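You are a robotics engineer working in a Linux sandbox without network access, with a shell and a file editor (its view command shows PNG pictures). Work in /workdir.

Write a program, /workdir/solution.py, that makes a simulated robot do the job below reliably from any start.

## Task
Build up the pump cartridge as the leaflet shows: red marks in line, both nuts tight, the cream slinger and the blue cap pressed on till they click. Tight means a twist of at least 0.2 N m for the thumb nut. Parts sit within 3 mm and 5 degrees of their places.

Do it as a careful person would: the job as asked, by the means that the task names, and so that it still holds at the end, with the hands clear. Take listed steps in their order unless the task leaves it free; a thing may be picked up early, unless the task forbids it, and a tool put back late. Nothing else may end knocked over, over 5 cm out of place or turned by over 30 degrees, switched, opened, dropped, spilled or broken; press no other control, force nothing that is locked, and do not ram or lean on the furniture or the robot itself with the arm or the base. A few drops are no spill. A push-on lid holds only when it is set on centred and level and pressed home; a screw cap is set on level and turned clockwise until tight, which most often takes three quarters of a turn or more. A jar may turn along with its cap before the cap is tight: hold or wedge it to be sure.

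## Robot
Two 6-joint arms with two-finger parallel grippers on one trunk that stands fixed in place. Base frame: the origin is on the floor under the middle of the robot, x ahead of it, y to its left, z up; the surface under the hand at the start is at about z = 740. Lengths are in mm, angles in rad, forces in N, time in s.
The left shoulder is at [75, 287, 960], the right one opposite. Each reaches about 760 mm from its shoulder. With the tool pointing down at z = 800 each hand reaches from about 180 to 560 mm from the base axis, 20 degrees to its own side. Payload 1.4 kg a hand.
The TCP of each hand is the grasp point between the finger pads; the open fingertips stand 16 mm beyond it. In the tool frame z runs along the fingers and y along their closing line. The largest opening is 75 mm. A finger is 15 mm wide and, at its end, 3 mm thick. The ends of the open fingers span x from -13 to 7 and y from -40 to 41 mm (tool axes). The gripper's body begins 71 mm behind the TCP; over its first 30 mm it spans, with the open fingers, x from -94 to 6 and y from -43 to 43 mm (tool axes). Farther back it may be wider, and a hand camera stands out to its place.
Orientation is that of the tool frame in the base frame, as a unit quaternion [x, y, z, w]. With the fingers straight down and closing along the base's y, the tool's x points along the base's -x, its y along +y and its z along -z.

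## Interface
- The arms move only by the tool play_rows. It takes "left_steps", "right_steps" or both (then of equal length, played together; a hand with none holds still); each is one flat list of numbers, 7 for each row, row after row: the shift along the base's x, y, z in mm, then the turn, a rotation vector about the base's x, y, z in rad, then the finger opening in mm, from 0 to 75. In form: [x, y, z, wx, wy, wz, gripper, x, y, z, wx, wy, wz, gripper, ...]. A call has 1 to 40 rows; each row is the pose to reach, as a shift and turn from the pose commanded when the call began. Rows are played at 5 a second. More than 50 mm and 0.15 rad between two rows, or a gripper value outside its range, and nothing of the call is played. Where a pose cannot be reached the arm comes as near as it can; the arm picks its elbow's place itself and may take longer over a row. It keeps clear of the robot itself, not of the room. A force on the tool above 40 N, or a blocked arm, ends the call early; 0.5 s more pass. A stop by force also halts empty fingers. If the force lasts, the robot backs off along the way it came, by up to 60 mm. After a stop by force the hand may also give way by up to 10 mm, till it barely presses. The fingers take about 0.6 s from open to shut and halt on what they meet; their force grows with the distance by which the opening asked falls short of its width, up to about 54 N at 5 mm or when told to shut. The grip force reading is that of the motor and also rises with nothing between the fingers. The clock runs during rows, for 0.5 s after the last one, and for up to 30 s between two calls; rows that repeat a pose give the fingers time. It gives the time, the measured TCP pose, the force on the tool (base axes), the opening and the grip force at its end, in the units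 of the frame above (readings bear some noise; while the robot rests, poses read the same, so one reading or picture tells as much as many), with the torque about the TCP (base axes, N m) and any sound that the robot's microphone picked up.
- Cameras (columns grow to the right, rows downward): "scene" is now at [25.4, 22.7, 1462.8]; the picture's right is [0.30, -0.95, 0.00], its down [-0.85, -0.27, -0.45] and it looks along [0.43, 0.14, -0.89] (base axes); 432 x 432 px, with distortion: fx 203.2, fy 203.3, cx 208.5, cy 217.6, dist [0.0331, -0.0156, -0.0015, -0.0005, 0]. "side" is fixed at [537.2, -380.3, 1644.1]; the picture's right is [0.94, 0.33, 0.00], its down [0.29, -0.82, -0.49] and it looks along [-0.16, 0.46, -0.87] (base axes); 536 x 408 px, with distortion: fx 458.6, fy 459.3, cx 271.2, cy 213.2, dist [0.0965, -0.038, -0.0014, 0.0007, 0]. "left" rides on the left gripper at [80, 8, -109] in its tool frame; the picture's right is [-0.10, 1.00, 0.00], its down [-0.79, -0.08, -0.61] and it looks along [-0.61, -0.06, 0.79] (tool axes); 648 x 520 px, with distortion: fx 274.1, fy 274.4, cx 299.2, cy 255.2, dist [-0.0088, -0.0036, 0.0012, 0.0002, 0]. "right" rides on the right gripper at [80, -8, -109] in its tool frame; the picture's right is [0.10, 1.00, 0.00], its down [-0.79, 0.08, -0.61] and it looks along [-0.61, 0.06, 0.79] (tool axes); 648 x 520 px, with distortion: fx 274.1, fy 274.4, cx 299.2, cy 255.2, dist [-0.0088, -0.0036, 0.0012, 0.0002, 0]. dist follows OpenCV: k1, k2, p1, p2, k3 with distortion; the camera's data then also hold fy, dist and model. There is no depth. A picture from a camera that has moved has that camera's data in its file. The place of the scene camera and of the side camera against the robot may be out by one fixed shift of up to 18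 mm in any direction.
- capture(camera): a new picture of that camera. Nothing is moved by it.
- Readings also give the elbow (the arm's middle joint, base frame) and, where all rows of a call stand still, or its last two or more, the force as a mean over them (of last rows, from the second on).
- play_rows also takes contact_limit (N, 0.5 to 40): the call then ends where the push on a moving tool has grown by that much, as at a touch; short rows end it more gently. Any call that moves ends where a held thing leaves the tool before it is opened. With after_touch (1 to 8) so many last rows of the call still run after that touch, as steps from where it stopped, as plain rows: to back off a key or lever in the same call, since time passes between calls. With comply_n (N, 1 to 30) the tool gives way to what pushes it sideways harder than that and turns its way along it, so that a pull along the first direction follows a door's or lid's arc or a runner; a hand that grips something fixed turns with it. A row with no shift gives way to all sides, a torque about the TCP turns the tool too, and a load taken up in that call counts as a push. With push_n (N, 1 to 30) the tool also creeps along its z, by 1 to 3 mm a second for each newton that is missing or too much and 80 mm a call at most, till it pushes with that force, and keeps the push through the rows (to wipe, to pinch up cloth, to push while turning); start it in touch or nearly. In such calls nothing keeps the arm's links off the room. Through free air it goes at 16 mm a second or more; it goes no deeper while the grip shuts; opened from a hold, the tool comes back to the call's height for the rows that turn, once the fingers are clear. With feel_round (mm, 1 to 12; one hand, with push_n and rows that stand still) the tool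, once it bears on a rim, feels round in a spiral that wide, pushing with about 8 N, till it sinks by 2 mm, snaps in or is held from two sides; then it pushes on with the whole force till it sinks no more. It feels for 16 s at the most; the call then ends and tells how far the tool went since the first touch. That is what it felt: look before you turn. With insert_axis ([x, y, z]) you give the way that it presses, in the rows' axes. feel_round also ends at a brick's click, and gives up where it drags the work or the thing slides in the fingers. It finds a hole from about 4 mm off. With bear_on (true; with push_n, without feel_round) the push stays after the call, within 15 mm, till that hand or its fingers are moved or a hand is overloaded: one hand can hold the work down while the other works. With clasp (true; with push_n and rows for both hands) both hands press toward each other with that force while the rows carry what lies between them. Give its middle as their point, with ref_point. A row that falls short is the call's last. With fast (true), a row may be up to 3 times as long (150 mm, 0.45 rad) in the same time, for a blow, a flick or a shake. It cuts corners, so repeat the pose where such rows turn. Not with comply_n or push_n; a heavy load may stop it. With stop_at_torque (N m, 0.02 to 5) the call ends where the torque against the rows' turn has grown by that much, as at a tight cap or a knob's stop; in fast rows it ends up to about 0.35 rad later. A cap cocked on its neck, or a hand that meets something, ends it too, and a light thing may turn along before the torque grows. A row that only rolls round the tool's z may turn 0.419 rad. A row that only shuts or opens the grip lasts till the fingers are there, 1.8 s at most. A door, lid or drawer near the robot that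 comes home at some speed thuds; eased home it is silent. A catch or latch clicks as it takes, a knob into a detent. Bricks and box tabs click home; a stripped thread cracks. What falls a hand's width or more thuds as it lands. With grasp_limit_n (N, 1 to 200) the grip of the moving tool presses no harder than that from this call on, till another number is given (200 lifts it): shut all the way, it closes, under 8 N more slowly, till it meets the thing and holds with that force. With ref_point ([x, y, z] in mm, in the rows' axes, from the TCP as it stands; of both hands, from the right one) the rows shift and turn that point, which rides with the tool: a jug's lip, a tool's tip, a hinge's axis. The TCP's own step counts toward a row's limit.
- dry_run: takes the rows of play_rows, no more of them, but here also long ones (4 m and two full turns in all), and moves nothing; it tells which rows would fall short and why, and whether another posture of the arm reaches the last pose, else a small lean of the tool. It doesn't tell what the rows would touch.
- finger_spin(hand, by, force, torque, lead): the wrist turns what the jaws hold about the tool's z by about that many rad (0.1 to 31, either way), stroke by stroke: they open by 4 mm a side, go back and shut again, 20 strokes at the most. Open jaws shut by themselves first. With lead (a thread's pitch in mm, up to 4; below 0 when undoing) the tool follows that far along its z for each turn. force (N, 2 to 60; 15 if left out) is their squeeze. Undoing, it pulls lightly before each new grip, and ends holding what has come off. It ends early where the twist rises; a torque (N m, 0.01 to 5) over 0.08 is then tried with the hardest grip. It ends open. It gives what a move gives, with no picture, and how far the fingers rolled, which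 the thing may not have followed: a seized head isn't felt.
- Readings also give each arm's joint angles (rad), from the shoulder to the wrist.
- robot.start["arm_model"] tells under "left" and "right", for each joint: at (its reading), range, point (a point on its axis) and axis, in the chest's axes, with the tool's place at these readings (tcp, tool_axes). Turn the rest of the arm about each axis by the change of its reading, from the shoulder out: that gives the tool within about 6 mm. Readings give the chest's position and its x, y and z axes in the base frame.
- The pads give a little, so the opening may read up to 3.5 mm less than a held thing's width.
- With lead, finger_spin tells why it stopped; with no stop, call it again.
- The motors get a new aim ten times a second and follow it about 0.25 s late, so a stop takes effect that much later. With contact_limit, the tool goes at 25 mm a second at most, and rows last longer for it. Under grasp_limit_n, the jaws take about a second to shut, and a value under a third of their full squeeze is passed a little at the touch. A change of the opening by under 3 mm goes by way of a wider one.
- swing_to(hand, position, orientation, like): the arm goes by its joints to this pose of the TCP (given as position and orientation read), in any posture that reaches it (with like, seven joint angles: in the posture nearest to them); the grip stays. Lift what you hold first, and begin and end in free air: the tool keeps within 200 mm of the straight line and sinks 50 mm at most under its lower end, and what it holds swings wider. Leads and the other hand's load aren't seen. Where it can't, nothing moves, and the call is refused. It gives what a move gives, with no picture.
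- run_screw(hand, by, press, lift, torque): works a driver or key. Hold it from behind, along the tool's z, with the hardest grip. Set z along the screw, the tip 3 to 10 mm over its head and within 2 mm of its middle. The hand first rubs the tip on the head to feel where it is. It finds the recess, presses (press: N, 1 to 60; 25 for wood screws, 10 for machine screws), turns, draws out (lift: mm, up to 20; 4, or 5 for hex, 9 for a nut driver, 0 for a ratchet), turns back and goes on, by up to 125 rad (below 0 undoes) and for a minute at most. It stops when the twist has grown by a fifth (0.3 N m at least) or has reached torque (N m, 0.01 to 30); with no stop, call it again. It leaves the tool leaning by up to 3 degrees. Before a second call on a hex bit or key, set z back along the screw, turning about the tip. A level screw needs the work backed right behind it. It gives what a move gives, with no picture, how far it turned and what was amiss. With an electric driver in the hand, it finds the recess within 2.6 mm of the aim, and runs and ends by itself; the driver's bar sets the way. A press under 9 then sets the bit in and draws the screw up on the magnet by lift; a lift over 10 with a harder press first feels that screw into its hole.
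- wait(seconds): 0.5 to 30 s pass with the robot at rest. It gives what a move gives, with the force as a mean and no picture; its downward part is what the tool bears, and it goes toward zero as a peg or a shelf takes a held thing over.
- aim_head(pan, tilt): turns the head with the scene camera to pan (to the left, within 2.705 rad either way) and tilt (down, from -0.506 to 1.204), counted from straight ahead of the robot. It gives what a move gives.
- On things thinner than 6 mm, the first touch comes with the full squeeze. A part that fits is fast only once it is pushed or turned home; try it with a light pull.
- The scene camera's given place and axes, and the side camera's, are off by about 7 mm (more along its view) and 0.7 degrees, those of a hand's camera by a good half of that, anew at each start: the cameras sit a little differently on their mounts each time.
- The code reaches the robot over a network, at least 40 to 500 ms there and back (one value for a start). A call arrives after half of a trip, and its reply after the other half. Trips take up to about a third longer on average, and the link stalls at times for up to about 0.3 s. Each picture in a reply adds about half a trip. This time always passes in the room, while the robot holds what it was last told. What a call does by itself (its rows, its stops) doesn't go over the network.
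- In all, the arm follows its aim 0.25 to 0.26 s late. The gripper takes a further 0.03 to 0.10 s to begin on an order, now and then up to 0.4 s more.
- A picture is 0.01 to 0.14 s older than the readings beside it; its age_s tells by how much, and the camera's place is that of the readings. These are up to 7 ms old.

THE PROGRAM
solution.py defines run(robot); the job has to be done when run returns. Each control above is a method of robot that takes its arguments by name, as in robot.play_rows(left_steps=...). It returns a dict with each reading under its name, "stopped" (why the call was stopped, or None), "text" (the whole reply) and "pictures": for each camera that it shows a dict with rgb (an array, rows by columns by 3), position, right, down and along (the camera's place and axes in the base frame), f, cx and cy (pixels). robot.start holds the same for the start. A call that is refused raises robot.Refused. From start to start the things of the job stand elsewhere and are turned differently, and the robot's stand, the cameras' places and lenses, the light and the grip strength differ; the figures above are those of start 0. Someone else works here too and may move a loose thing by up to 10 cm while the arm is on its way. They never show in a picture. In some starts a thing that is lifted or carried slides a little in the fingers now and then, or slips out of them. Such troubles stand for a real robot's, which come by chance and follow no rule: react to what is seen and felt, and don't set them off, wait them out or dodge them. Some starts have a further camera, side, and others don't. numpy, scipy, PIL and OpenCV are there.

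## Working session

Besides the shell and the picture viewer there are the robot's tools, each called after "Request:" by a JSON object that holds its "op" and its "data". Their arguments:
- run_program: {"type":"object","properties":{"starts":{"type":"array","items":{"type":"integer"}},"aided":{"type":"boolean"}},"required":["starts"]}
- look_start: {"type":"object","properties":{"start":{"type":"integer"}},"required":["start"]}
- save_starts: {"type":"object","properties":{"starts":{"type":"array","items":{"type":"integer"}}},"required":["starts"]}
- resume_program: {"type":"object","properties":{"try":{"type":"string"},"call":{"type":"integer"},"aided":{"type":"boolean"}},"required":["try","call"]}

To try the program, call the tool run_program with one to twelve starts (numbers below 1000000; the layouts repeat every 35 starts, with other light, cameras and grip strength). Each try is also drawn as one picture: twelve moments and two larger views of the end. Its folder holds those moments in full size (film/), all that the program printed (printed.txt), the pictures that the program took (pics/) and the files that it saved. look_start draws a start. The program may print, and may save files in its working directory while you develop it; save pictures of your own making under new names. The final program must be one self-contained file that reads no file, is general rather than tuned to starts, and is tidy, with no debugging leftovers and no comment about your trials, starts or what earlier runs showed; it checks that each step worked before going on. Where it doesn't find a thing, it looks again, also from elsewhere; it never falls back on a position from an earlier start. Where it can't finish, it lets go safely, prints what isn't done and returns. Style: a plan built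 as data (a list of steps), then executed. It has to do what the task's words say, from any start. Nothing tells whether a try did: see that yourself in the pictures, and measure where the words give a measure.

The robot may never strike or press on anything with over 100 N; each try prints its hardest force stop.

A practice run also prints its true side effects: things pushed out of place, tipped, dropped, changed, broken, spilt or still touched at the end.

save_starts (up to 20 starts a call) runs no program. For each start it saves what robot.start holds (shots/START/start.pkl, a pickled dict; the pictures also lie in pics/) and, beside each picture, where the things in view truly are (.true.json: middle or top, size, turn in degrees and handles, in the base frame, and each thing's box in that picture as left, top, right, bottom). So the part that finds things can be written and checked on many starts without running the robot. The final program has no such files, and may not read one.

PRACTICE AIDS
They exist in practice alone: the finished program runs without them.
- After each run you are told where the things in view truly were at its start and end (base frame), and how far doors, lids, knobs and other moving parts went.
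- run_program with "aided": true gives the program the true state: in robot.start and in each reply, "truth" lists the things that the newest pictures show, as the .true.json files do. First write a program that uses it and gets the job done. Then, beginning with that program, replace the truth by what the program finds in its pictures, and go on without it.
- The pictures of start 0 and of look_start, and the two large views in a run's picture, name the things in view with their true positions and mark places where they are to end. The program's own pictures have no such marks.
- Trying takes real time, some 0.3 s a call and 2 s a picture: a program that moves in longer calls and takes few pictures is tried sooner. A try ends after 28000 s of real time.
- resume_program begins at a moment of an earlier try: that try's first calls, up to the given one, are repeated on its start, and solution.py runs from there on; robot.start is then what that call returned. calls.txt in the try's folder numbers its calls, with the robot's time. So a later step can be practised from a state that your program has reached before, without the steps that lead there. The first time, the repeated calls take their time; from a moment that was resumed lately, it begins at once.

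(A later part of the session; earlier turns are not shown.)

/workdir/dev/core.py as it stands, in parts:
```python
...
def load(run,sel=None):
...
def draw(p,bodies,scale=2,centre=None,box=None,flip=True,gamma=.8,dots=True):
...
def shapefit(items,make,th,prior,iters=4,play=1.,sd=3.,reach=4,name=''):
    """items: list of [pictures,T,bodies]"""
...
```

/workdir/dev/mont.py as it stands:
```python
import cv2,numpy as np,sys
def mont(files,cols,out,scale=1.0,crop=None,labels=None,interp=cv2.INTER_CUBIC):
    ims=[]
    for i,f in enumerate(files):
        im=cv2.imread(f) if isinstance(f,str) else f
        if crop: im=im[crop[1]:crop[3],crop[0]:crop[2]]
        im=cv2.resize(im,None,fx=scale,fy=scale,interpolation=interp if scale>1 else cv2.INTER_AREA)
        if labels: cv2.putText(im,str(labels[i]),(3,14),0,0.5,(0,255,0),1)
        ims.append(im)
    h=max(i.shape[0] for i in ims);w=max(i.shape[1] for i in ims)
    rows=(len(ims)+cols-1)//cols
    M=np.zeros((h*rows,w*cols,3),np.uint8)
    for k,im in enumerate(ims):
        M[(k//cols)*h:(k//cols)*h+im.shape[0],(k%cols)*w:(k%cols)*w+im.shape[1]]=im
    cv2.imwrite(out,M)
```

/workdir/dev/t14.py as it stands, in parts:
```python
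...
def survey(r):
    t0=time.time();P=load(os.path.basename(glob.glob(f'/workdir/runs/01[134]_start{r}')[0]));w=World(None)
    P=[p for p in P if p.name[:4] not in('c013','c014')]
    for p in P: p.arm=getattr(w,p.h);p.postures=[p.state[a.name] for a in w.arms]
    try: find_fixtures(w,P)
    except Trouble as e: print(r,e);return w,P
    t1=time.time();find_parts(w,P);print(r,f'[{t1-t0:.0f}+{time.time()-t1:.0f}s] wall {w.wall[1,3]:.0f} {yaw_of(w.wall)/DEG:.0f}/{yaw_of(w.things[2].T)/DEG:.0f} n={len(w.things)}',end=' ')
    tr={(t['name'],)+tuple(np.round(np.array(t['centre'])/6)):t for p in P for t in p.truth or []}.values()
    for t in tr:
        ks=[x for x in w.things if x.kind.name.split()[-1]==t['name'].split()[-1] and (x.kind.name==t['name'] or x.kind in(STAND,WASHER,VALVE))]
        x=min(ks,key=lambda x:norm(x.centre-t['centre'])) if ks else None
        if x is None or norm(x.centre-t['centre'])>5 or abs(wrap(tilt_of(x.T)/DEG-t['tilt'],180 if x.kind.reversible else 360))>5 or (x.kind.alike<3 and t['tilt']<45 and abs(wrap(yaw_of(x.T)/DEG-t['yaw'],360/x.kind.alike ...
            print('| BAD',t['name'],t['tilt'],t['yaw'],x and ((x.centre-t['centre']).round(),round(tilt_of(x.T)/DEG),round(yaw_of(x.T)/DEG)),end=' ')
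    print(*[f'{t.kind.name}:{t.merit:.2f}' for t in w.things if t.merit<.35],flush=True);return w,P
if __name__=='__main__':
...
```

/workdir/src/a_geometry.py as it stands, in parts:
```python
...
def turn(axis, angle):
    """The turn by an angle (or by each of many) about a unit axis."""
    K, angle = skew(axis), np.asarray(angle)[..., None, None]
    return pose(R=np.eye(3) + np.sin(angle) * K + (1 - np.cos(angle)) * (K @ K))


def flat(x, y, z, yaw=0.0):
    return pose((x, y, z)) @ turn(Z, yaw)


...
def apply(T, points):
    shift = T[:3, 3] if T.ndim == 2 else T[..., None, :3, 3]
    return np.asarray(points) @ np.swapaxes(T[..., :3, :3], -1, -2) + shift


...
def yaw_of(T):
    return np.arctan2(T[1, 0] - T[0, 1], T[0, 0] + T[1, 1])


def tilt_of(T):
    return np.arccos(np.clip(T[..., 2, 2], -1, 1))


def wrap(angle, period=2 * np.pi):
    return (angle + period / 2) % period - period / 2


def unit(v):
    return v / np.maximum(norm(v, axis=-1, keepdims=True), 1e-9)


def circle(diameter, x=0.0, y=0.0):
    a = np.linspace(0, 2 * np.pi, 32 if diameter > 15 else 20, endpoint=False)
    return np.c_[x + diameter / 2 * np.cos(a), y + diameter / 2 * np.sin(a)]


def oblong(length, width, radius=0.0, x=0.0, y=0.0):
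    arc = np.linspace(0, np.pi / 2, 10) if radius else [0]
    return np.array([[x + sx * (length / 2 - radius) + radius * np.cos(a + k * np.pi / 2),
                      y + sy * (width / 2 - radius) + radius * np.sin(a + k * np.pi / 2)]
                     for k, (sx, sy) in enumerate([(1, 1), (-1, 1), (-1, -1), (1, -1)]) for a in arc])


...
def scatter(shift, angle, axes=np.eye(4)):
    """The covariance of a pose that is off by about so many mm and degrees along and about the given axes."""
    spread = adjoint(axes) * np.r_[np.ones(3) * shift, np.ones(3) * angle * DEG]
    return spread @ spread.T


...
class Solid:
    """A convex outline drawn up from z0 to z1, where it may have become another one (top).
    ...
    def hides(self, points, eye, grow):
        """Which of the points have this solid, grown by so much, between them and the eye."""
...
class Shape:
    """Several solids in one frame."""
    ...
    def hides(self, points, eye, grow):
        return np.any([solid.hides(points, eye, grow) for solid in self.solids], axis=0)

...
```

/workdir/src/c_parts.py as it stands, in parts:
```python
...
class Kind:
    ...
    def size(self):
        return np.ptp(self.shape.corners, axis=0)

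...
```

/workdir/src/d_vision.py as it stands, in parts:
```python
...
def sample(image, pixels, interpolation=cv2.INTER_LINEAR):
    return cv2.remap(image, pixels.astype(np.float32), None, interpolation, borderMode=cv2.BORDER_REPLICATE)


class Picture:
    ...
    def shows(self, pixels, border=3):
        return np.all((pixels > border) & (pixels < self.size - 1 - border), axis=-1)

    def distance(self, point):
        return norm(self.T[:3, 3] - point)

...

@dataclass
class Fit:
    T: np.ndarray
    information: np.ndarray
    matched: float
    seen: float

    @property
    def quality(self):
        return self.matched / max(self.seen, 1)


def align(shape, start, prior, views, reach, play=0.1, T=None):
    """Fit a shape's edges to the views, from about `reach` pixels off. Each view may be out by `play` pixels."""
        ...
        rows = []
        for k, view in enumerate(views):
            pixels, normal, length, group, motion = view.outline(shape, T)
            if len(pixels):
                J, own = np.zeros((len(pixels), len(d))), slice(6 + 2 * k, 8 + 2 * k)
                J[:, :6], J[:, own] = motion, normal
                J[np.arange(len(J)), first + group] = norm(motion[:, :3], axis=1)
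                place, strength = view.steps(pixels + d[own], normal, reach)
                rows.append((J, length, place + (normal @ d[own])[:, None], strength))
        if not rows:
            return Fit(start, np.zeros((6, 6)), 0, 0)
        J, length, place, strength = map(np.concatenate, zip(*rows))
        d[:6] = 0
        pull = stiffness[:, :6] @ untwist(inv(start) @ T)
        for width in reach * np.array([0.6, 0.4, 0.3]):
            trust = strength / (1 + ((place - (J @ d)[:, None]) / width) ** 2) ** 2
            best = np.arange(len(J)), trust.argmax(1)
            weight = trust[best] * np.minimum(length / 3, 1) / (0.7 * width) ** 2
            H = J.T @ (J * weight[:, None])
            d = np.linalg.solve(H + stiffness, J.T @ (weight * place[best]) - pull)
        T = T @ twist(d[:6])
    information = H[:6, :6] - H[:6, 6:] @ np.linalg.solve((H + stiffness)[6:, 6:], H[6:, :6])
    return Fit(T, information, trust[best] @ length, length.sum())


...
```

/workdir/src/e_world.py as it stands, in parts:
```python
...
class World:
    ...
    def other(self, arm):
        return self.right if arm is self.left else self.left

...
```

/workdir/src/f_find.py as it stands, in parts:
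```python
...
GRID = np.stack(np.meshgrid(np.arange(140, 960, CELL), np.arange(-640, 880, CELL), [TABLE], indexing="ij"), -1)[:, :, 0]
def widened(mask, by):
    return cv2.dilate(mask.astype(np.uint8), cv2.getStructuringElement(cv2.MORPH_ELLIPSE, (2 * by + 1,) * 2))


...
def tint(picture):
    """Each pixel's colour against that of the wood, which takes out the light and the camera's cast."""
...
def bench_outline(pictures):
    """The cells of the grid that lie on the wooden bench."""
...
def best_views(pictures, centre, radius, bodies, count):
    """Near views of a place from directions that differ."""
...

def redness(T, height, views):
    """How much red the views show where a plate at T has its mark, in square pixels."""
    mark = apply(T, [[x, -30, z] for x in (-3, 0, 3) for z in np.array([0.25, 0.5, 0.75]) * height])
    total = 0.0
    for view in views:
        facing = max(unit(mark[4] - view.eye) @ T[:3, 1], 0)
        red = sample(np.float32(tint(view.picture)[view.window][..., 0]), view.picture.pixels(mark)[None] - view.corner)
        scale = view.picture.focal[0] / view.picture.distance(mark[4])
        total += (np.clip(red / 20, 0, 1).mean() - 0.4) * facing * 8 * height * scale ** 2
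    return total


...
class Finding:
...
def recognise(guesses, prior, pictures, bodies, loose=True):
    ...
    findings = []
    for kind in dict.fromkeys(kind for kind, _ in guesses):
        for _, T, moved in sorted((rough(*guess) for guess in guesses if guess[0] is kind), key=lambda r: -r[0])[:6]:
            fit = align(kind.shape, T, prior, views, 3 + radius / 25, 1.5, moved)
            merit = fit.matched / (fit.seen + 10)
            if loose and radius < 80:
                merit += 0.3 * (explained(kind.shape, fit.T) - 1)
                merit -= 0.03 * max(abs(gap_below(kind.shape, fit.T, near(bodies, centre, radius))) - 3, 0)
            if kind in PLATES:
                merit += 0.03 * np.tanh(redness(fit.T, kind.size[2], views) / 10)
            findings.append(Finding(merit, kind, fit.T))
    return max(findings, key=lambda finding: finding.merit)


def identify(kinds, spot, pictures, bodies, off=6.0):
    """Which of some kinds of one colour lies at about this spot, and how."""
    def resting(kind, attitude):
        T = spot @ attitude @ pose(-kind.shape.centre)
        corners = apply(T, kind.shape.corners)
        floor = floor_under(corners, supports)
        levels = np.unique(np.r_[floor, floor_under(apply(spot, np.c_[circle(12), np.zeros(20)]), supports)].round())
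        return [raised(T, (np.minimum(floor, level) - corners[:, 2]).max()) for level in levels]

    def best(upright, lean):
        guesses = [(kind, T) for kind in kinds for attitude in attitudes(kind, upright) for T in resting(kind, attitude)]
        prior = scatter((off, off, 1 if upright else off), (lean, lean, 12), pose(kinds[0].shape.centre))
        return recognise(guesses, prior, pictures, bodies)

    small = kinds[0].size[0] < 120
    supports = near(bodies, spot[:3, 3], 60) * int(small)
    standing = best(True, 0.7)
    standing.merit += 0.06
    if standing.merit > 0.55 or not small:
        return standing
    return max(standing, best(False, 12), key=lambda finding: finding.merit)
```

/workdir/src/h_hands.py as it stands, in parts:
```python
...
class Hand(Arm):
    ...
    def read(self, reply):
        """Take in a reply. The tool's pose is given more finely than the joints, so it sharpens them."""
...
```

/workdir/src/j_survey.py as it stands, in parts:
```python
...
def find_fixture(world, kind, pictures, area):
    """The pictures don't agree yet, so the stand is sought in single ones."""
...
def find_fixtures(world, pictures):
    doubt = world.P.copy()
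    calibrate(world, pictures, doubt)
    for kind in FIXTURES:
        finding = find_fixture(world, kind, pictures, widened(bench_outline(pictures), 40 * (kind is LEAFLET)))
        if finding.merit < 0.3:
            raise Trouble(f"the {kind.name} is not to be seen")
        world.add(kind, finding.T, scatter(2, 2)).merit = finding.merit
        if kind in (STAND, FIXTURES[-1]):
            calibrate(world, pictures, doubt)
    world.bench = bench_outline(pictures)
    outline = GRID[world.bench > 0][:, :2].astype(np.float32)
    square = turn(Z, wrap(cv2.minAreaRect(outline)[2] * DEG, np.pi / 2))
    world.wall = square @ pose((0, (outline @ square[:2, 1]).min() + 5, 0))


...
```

View /workdir/v/a.png

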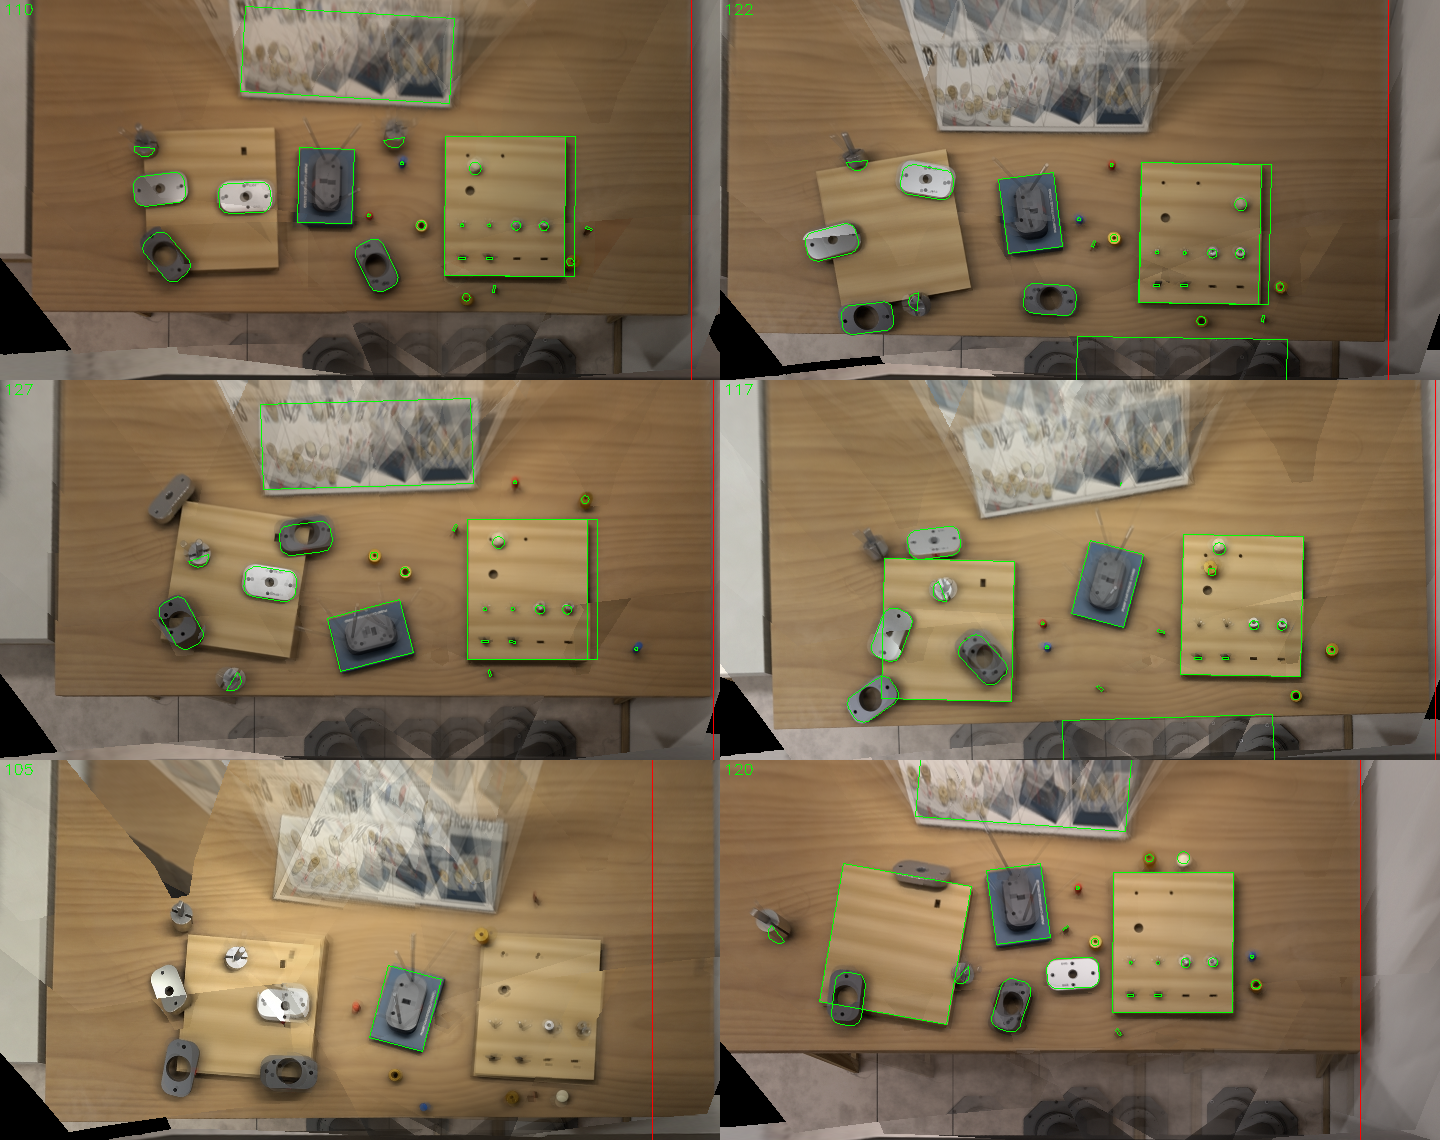

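```bash
cd /workdir; python - <<'E'
p='src/d_vision.py';s=open(p).read()
s=s.replace("    seen: float\n\n    @property\n    def quality","    seen: float\n    holes: float = 0.0  # above zero as far as the holes are there, below zero as far as they are missing\n\n    @property\n    def quality")
s=s.replace("rows.append((J, length, place + (normal @ d[own])[:, None], strength))","rows.append((J, length, place + (normal @ d[own])[:, None], strength, group % 4 == HOLE))")
s=s.replace("J, length, place, strength = map(","J, length, place, strength, hole = map(")
s=s.replace("return Fit(T, information, trust[best] @ length, length.sum())","return Fit(T, information, trust[best] @ length, length.sum(), (trust[best] - 0.35) @ (length * hole))")
open(p,'w').write(s)
p='src/f_find.py';s=open(p).read()
a=s.index('def redness');b=s.index('@dataclass\nclass Finding')
s=s[:a]+'''def redness(kind, T, pictures):
    """How much red the pictures show where a plate at T has its mark, in square pixels; below zero for none."""
    mark = apply(T, [[x, -30, z] for x in (-2, 0, 2) for z in np.array([0.3, 0.5, 0.7]) * kind.size[2]])
    total = 0.0
    for picture in pictures:
        eye, pixels = picture.T[:3, 3], picture.pixels(mark)
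        hidden = any(shape.hides(apply(inv(G), mark), apply(inv(G), eye), 3).any() for shape, G in picture.grippers)
        if picture.shows(pixels).all() and not hidden:
            red = sample(cv2.dilate(np.float32(tint(picture)[..., 0]), np.ones((3, 3))), pixels[None])
            area = max(unit(mark[4] - eye) @ T[:3, 1] - 0.15, 0) * 8 * kind.size[2]
            total += (np.clip(red / 20, 0, 1).mean() - 0.4) * area * (picture.focal[0] / picture.distance(mark[4])) ** 2
    return total


def mark_evidence(kind, T, pictures):
    """Above zero where a plate's red mark is on the side where T has it, below zero where it is on the other."""
    return redness(kind, T, pictures) - redness(kind, T @ turn(Z, np.pi), pictures)


'''+s[b:]
s=s.replace('''            if kind in PLATES:
                merit += 0.03 * np.tanh(redness(fit.T, kind.size[2], views) / 10)
            findings.append(Finding(merit, kind, fit.T))
    return max(findings, key=lambda finding: finding.merit)
''','''            details = fit.holes / (fit.seen + 10) * radius / 25
            if kind in PLATES:
                details += 0.04 * np.tanh(mark_evidence(kind, fit.T, pictures) / 20)
            findings.append((merit + details, Finding(merit, kind, fit.T)))
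    return max(findings, key=lambda entry: entry[0])[1]
''')
s=s.replace("    if standing.merit > 0.55 or not small:","    if standing.merit > (0.7 if kinds[0] in PLATES else 0.58) or not small:")
open(p,'w').write(s)
p='src/j_survey.py';s=open(p).read()
s=s.replace('''        finding = find_fixture(world, kind, pictures, widened(bench_outline(pictures), 40 * (kind is LEAFLET)))
        if finding.merit < 0.3:''','''        area = bench_outline(pictures)
        for thing in world.things:
            area &= norm(GRID - thing.centre, axis=2) > 150
        finding = find_fixture(world, kind, pictures, area)
        if finding.merit < 0.25:''')
open(p,'w').write(s)
p='dev/t14.py';s=open(p).read()
a=s.index("    for t in tr:");b=s.index("    print(*[")
s=s[:a]+'''    pairs=[]
    for t in tr:
        ks=[x for x in w.things if x.kind.name.split()[-1]==t['name'].split()[-1] and (x.kind.name==t['name'] or x.kind in(STAND,WASHER,VALVE,CAP))]
        pairs.append((t,min(ks,key=lambda x:norm(x.centre-t['centre'])) if ks else None))
    A,B=(np.array(v) for v in zip(*[(np.r_[t['centre'][:2],1],x.centre-t['centre']) for t,x in pairs if x and norm(x.centre-t['centre'])<38]));C=np.linalg.lstsq(A,B)[0]
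    for t,x in pairs:
        e=x and x.centre-t['centre']-np.r_[t['centre'][:2],1]@C
        if x is None or norm(e)>6 or abs(wrap(tilt_of(x.T)/DEG-t['tilt'],180 if x.kind.reversible else 360))>5 or (x.kind.alike<3 and t['tilt']<45 and abs(wrap(yaw_of(x.T)/DEG-t['yaw'],360/x.kind.alike))>12):
            print('| BAD',t['name'],t['tilt'],t['yaw'],x and (e.round(),round(tilt_of(x.T)/DEG),round(yaw_of(x.T)/DEG)),end=' ')
'''+s[b:]
s=s.replace("n={len(w.things)}","leaf {w.things[1].T[0,3]:.0f} {yaw_of(w.things[1].T)/DEG:.0f} n={len(w.things)}")
open(p,'w').write(s)
E
cd dev; (python t14.py a $(seq 105 116) > a.log 2>&1 &) ; timeout 570 python t14.py b $(seq 117 128); cat a.log
```

```text
117 [10+15s] wall -550 1/-1 leaf 765 10 n=23 | BAD middle plate 0 -22.0 (array([-0., -2.,  0.]), 0, 159) | BAD tall rotor 32 34.0 None 
118 [7+12s] wall -495 0/-0 leaf 709 -1 n=24 | BAD middle plate 0 -148.0 (array([ -54., -118.,    1.]), 0, 0) | BAD end cover 0 0.0 (array([ 52., 118.,  -1.]), 1, -148) 
119 [7+16s] wall -545 0/0 leaf 843 3 n=24 thumb nut:0.34 short vane:0.31
120 [8+28s] wall -400 0/-0 leaf 856 -4 n=23 | BAD middle plate 24 80.0 None | BAD tall rotor 0 54.0 (array([-6., -0.,  0.]), 0, 39) | BAD short rotor 29 -17.0 (array([1., 1., 1.]), 29, 135) tall rotor:0.22
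121 [9+16s] wall -420 0/-2 leaf 781 -1 n=24 | BAD middle plate 0 29.0 (array([-0.,  1., -1.]), 0, -153) | BAD thin stator ring 10 171.0 (array([-1., -1.,  3.]), 5, 159) thin stator ring:0.31
122 [9+27s] wall -452 0/-1 leaf 734 -0 n=24 | BAD short rotor 32 -34.0 (array([-8., -5.,  6.]), 30, 138) short rotor:0.21
123 [9+20s] wall -508 0/-2 leaf 849 -3 n=24 | BAD thin stator ring 10 -92.0 (array([ 0., -4.,  3.]), 2, -83) thin stator ring:0.23
124 [9+23s] wall -545 0/-0 leaf 792 -5 n=24 | BAD tall rotor 32 11.0 (array([ 0., -0., -1.]), 33, -3) tall rotor:0.32
125 [9+20s] wall -452 0/-0 leaf 756 164 n=24 | BAD cartridge stand 0 84.0 (array([-0., -2.,  1.]), 0, -97) short vane:0.35
126 [11+23s] wall -552 0/-0 leaf 737 -1 n=24 | BAD middle plate 14 83.0 (array([  28., -254.,    5.]), 1, -135) | BAD end cover 0 -134.0 (array([-29., 252.,  -3.]), 14, -96) end cover:0.31 tall rotor:0.33 thumb nut:0.30
127 [9+21s] wall -548 0/-0 leaf 773 2 n=23 | BAD middle plate 17 -40.0 None 
128 [9+29s] wall -492 0/1 leaf 822 -2 n=24 | BAD middle plate 11 -105.0 (array([-3., -4.,  4.]), 2, 86) | BAD exhaust valve 180 -143.0 (array([-3.,  1., -1.]), 0, 3) middle plate:0.17 short rotor:0.34
105 [10+11s] wall -550 0/-3 leaf 710 -6 n=24 | BAD middle plate 13 21.0 (array([ -36., -222.,    7.]), 0, -94) | BAD end cover 0 -94.0 (array([ 36., 225., -10.]), 12, -158) 
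106 [7+13s] wall -545 0/1 leaf 771 3 n=24 
107 [8+25s] wall -498 0/-0 leaf 735 -5 n=24 | BAD middle plate 0 -97.0 (array([ -16., -135.,    1.]), 1, -97) | BAD end cover 0 -97.0 (array([ 15., 135.,  -0.]), 1, 83) | BAD exhaust valve 0 33.0 (array([8., 3., 1.]), 0, 0) long vane:0.33 dowel pin:0.33 washer:0.33 tall rotor:0.21 bearing bush:0.30 thumb nut:0.28
108 [9+15s] wall -495 0/1 leaf 798 3 n=23 | BAD middle plate 18 111.0 None thumb nut:0.33
109 [9+21s] wall -500 0/-0 leaf 838 -2 n=24 thumb nut:0.31
110 [10+29s] wall -502 0/-0 leaf 790 -3 n=24 thumb nut:0.34 thumb nut:0.25
111 [10+26s] wall -452 0/0 leaf 816 -1 n=24 | BAD tall rotor 33 56.0 (array([ 3.,  1., -2.]), 32, 85) tall rotor:0.32
112 [10+17s] wall -545 0/-0 leaf 843 -6 n=24 | BAD cartridge stand 0 80.0 (array([ 5.,  1., -1.]), 0, -101) | BAD middle plate 10 9.0 (array([-20.,  -3.,   4.]), 1, -174) | BAD tall rotor 0 -176.0 (array([ 7.,  1., -2.]), 0, 3) | BAD short rotor 0 92.0 (array([ 7.,  1., -1.]), 0, 92) | BAD exhaust valve 0 -85.0 (array([ 6.,  0., -1.]), 0, -1) middle plate:0.12 thumb nut:0.31
113 [9+20s] wall -500 0/4 leaf 715 11 n=24 | BAD middle plate 0 15.0 (array([-0.,  0.,  0.]), 0, -165) thumb nut:0.26 thumb nut:0.24
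114 [10+23s] wall -548 0/-0 leaf 726 1 n=24 | BAD middle plate 12 44.0 (array([-1., -1., -1.]), 11, -136) | BAD oil slinger 0 121.0 None 
115 [10+17s] wall -495 0/1 leaf 788 4 n=24 
116 [10+14s] wall -452 0/-0 leaf 804 7 n=24 | BAD middle plate 0 -86.0 (array([115., -79.,   3.]), 0, 94) | BAD end cover 0 94.0 (array([-116.,   78.,   -2.]), 1, 94) 
```

```bash
cd /workdir/dev; cat > t19.py <<'E'
from core import *
out=[]
for r,kind in ((118,MIDDLE_PLATE),(116,MIDDLE_PLATE),(125,STAND),(112,STAND)):
    w,P=pickle.load(open(f'sv{r}.pkl','rb'));t=w.all(kind)[0]
    V=best_views(P,t.centre,t.shape.radius+10,[],4)
    for k,T in ((kind,t.T),(COVER,t.T) if kind is not STAND else (kind,t.T@turn(Z,np.pi))):
        f=align(k.shape,T,scatter((3,3,1),(.7,.7,5)),V,4,1.5);print(r,k.name,round(f.quality,2),round(f.seen),round(f.holes))
    for v in V[:3]:
        p=v.picture;c=f.T[:3,3]+Z*(12 if kind is not STAND else 32);g=align(k.shape,f.T,scatter(2,.5),[v],4)
        out.append(cv2.resize(draw(p,[(k.shape,g.T)],4,c,int(90*274/p.distance(c))),(320,320),interpolation=cv2.INTER_AREA))
for r,c in ((117,(567,566,764)),(120,(672,474,757)),(127,(670,542,753)),(108,(627,597,755))):
    w,P=pickle.load(open(f'sv{r}.pkl','rb'));c=np.array(c,float)
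    for v in best_views(P,c,50,[],2):
        p=v.picture;u=p.pixels(c+(0,12,0)).astype(int);print(tint(p)[u[1],u[0]]/64);out.append(cv2.resize(draw(p,[],1,c,int(150*274/p.distance(c))),(320,320),interpolation=cv2.INTER_CUBIC))
mont(out,6,'/workdir/v/a.png')
E
python t19.py
```

```text
118 middle plate 0.74 1433 126
118 end cover 0.74 1548 135
116 middle plate 0.64 1543 99
116 end cover 0.61 1683 93
125 stand 0.62 5916 45
125 stand 0.64 5994 195
112 stand 0.68 4672 24
112 stand 0.7 4699 135
[-0.12 -0.27 -0.25]
[-0.17 -0.34 -0.7 ]
[-0.11 -0.23 -0.06]
[-0.17 -0.28 -0.16]
[-0.14 -0.23 -0.41]
[-0.09 -0.22 -0.2 ]
[-0.16 -0.27 -0.09]
[-0.16 -0.3  -0.19]
```

View /workdir/v/a.png

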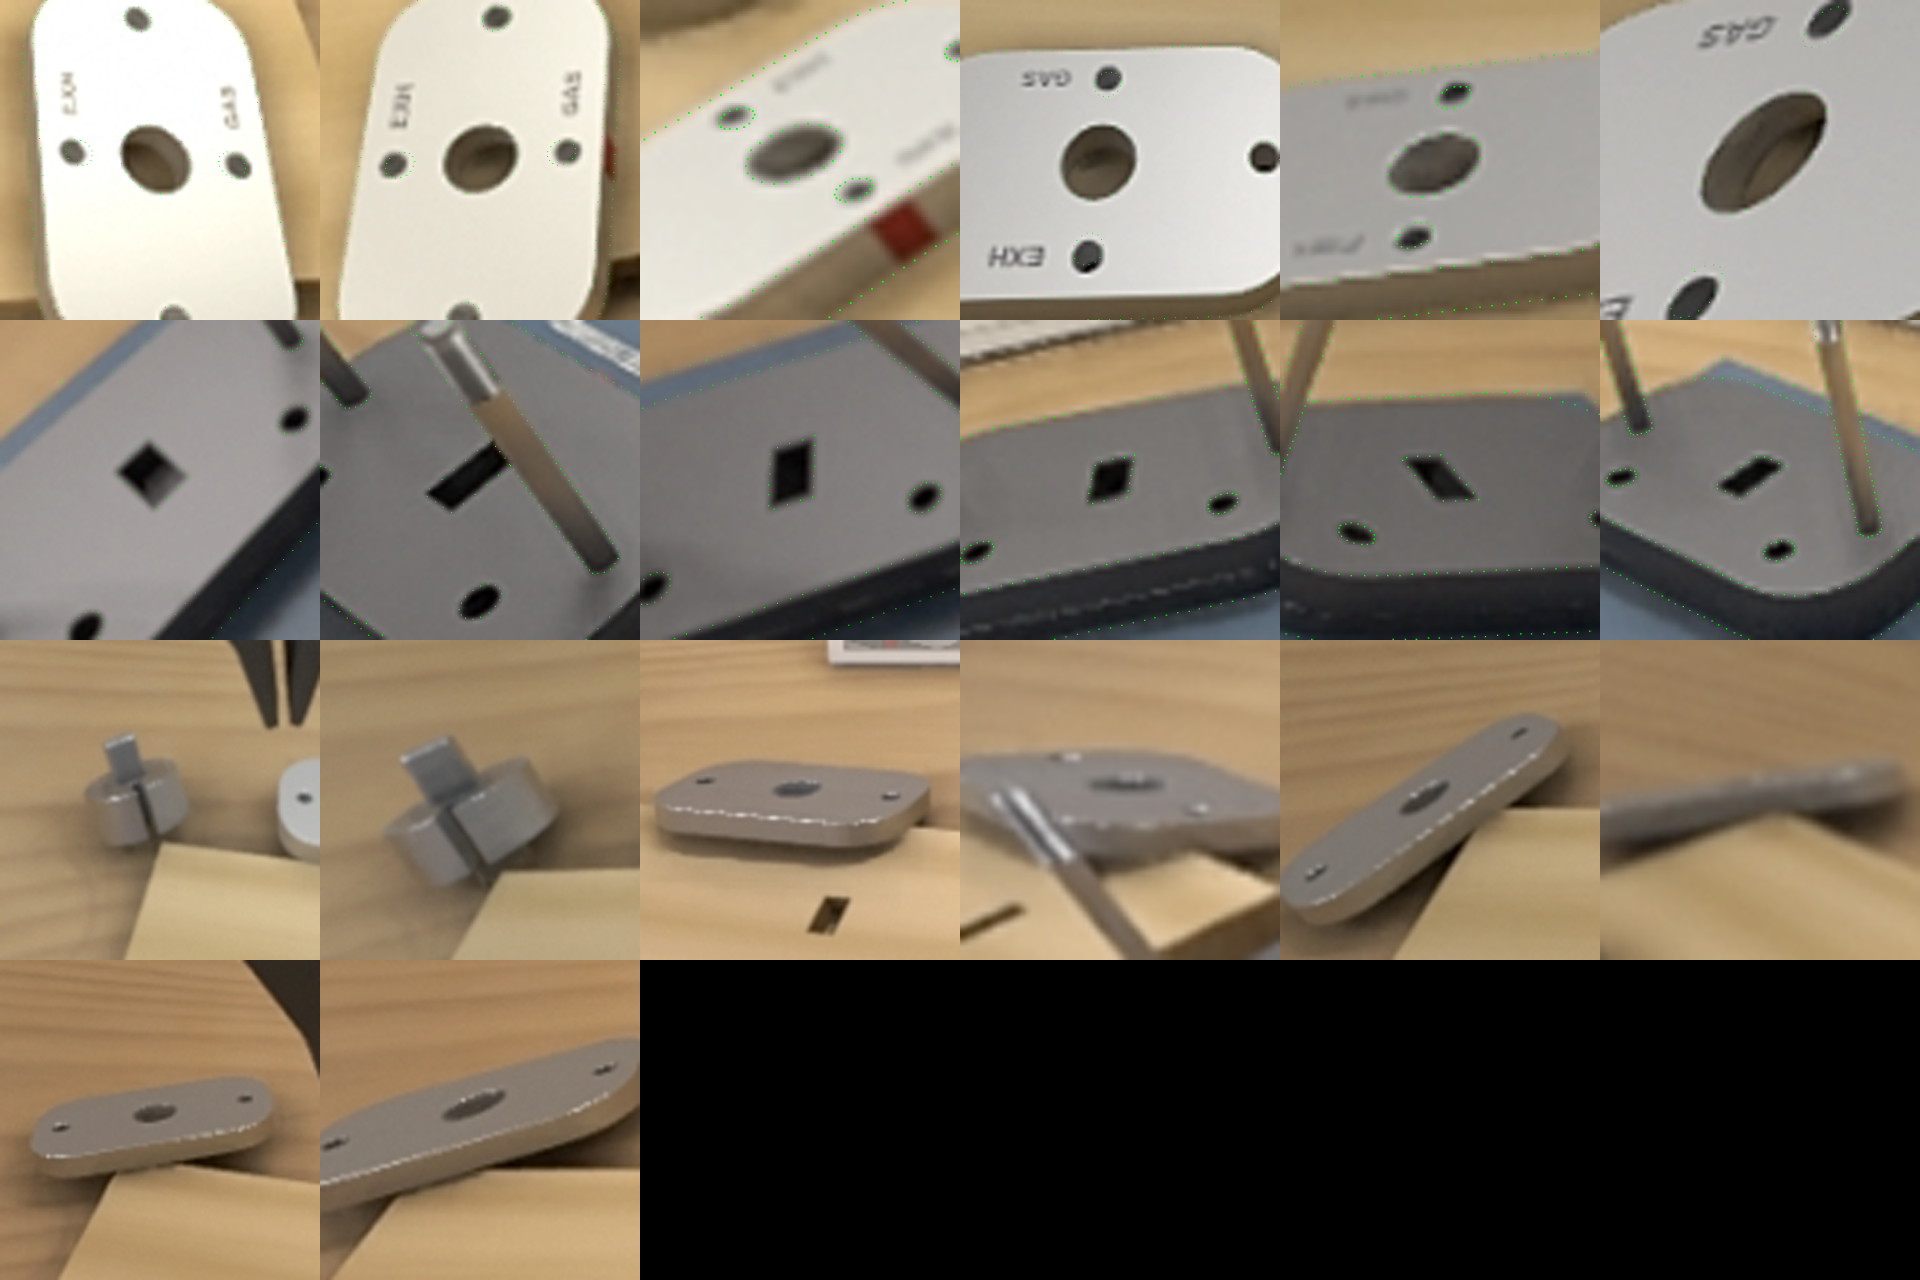

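```bash
cd /workdir/dev; cat > t20.py <<'E'
from core import *
it={k:[] for k in (COVER,BUSH,CAP,VALVE,SLINGER,NUT,SHORT_VANE)}
for r in (106,109,110,111,113,115,119,122,123,124):
    w,P=pickle.load(open(f'sv{r}.pkl','rb'))
    for t in w.things:
        if t.kind in it and tilt_of(t.T)<.1:
            it[t.kind].append([[v.picture for v in best_views(P,t.centre,20,[],4)],flat(*t.T[:2,3],740 if t.T[2,3]<747 else 755,yaw_of(t.T)),[]])
pr=scatter((3,3,.7),(.3,.3,3));S=lambda *a,**k:Solid(*a,soft=.05,**k)
shapefit(it[COVER],lambda t:Shape(S(oblong(104,60,21),0,12,bores=[(t[0],0,0),(t[1],0,t[2]),(t[3],0,-t[4]),(7.8,t[5],0),(7.8,-t[5],0)])),[18.5,7,21,7,21,40.5],pr,4,1.5,name='cover')
shapefit(it[BUSH],lambda t:Shape(S(circle(t[0]),0,t[1]),S(circle(t[2]),t[1],t[3],bores=[(t[4],0,0)])),[17,9,24,17,13.4],pr,5,1.5,name='bush')
shapefit(it[CAP],lambda t:Shape(S(circle(t[0]),0,t[1]),S(circle(t[2]),t[1],t[3])),[6,9,14,25],pr,5,1.5,name='cap')
shapefit(it[VALVE],lambda t:Shape(S(circle(t[0]),0,t[1]),S(circle(t[2]),t[1],t[3]-1.5),S(circle(t[2]),t[3]-1.5,t[3],top=circle(t[2]-3))),[6,8,14,20],pr,5,1.5,name='valve')
shapefit(it[SLINGER],lambda t:Shape(S(circle(t[0]),t[1],t[2])),[24,0,12],pr,5,1.5,name='slinger')
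shapefit(it[NUT],lambda t:Shape(S(circle(t[0]),0,t[1]),S(circle(t[2]),t[1],t[3],bores=[(t[4],0,0)])),[15,6,26,18,6.6],pr,5,1.5,name='nut')
seen={}
for f in glob.glob('/workdir/runs/01[13]*/log.pkl'):
    for n,_,m in pickle.load(open(f,'rb')):
        for t in m.get('truth') or []: seen.setdefault(t['name'],set()).add((tuple(t['size']),t['tilt']==0 and tuple(t['foot_top_z'])))
for k,v in seen.items():
    if 'ring' not in k and 'plate' not in k: print(k,v)
E
python t20.py; ls ../runs/007_start0 ../runs/008_start70 | tr '\n' ' '
```

```text
cover [18.55  6.98 21.64  7.02 21.61 40.65] sd [0.05 0.1  0.07 0.09 0.06 0.05] q 0.76 0.71 8
bush [17.24  8.62 23.11 16.53 13.49] sd [0.25 0.21 0.05 0.19 0.05] q 0.54 0.42 10
cap [ 6.08  7.4  13.85 23.73] sd [0.22 0.2  0.04 0.18] q 0.66 0.62 10
valve [ 6.25  7.62 13.49 18.87] sd [0.22 0.2  0.04 0.17] q 0.49 0.43 10
slinger [23.47  0.02 11.7 ] sd [0.05 0.53 0.51] q 0.69 0.63 10
nut [14.2   7.29 24.72 18.23  7.03] sd [0.28 0.11 0.05 0.09 0.07] q 0.49 0.29 14
cartridge stand {((150.0, 110.0, 108.0), (740.0, 847.0))}
end cover {((104.0, 60.0, 12.0), (755.0, 767.0)), ((104.0, 60.0, 12.0), False), ((104.0, 60.0, 12.0), (740.0, 752.0))}
tall rotor {((41.0, 42.0, 52.0), False), ((41.0, 42.0, 52.0), (740.0, 792.0))}
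short rotor {((41.0, 42.0, 44.0), (755.0, 799.0)), ((41.0, 42.0, 44.0), False), ((41.0, 42.0, 44.0), (740.0, 784.0))}
long vane {((13.0, 4.0, 21.0), (749.0, 770.0))}
short vane {((13.0, 4.0, 15.0), (740.0, 755.0))}
dowel pin {((6.0, 6.0, 26.0), (746.0, 772.0))}
clamp washer {((18.0, 18.0, 4.0), (762.0, 766.0))}
exhaust valve {((14.0, 14.0, 20.0), (740.0, 760.0)), ((14.0, 14.0, 20.0), False)}
thumb nut {((26.0, 26.0, 18.0), (740.0, 758.0)), ((26.0, 26.0, 18.0), (755.0, 773.0)), ((26.0, 26.0, 18.0), False)}
gas ballast cap {((14.0, 14.0, 25.0), (740.0, 765.0))}
oil slinger {((24.0, 24.0, 12.0), (740.0, 752.0))}
../runs/007_start0: c001_left_stand.png c002_left_stand.png c003_left_stand.png c004_left_stand.png c005_left_stand.png c006_left_stand.png c007_left_stand.png c008_left_stand.png c009_left_stand.png c010_left_stand.png c011_left_stand.png c012_left_stand.png c013_left_stand.png c014_left_stand.png c015_left_stand.png c016_left_stand.png c017_left_stand.png c018_left_stand.png c019_left_stand.png c020_left_stand.png c021_left_stand.png c022_left_stand.png c023_left_stand.png c024_left_stand.png c025_left_stand.png c026_left_stand.png c027_left_stand.png c028_left_stand.png c029_left_stand.png c030_left_stand.png c031_right_stand.png c032_right_stand.png c033_right_stand.png c034_right_stand.png c035_right_stand.png c036_right_stand.png c037_right_stand.png c038_right_stand.png c039_right_stand.png c040_right_stand.png c041_right_stand.png c042_right_stand.png c043_right_stand.png c044_right_stand.png c045_right_stand.png c046_right_stand.png c047_right_stand.png c048_right_stand.png c049_right_stand.png c050_right_stand.png c051_right_stand.png c052_right_stand.png c053_right_stand.png c054_right_stand.png c055_right_stand.png c056_right_stand.png c057_right_stand.png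 c058_right_stand.png c059_right_stand.png c060_right_stand.png c061_left_pre.png c062_left_pre.png c063_left_pre.png c064_left_grip.png c065_left_mv.png c066_left_mv.png c067_left_mv.png c068_left_mv.png c069_left_mv.png c070_left_mv.png c071_left_mv.png c072_left_mv.png c073_left_mv.png c074_left_mv.png c075_left_mv.png c076_left_mv.png calls.txt film film.png log.pkl pics printed.txt solution.py  ../runs/008_start70: c001_left_red.png c002_left_red.png c003_left_red.png c004_left_red.png c005_left_red.png c006_left_red.png c007_left_red.png c008_left_bush.png c009_left_bush.png c010_left_bush.png c011_left_bush.png c012_left_thick.png c013_left_thick.png c014_left_thick.png c015_left_thick.png c016_right_nut.png c017_right_nut.png c018_right_nut.png c019_right_slinger.png c020_right_slinger.png c021_right_slinger.png c022_right_slinger.png c023_right_blue.png c024_right_blue.png c025_right_blue.png c026_right_blue.png c027_right_blue.png calls.txt film film.png log.pkl pics printed.txt solution.py 
```

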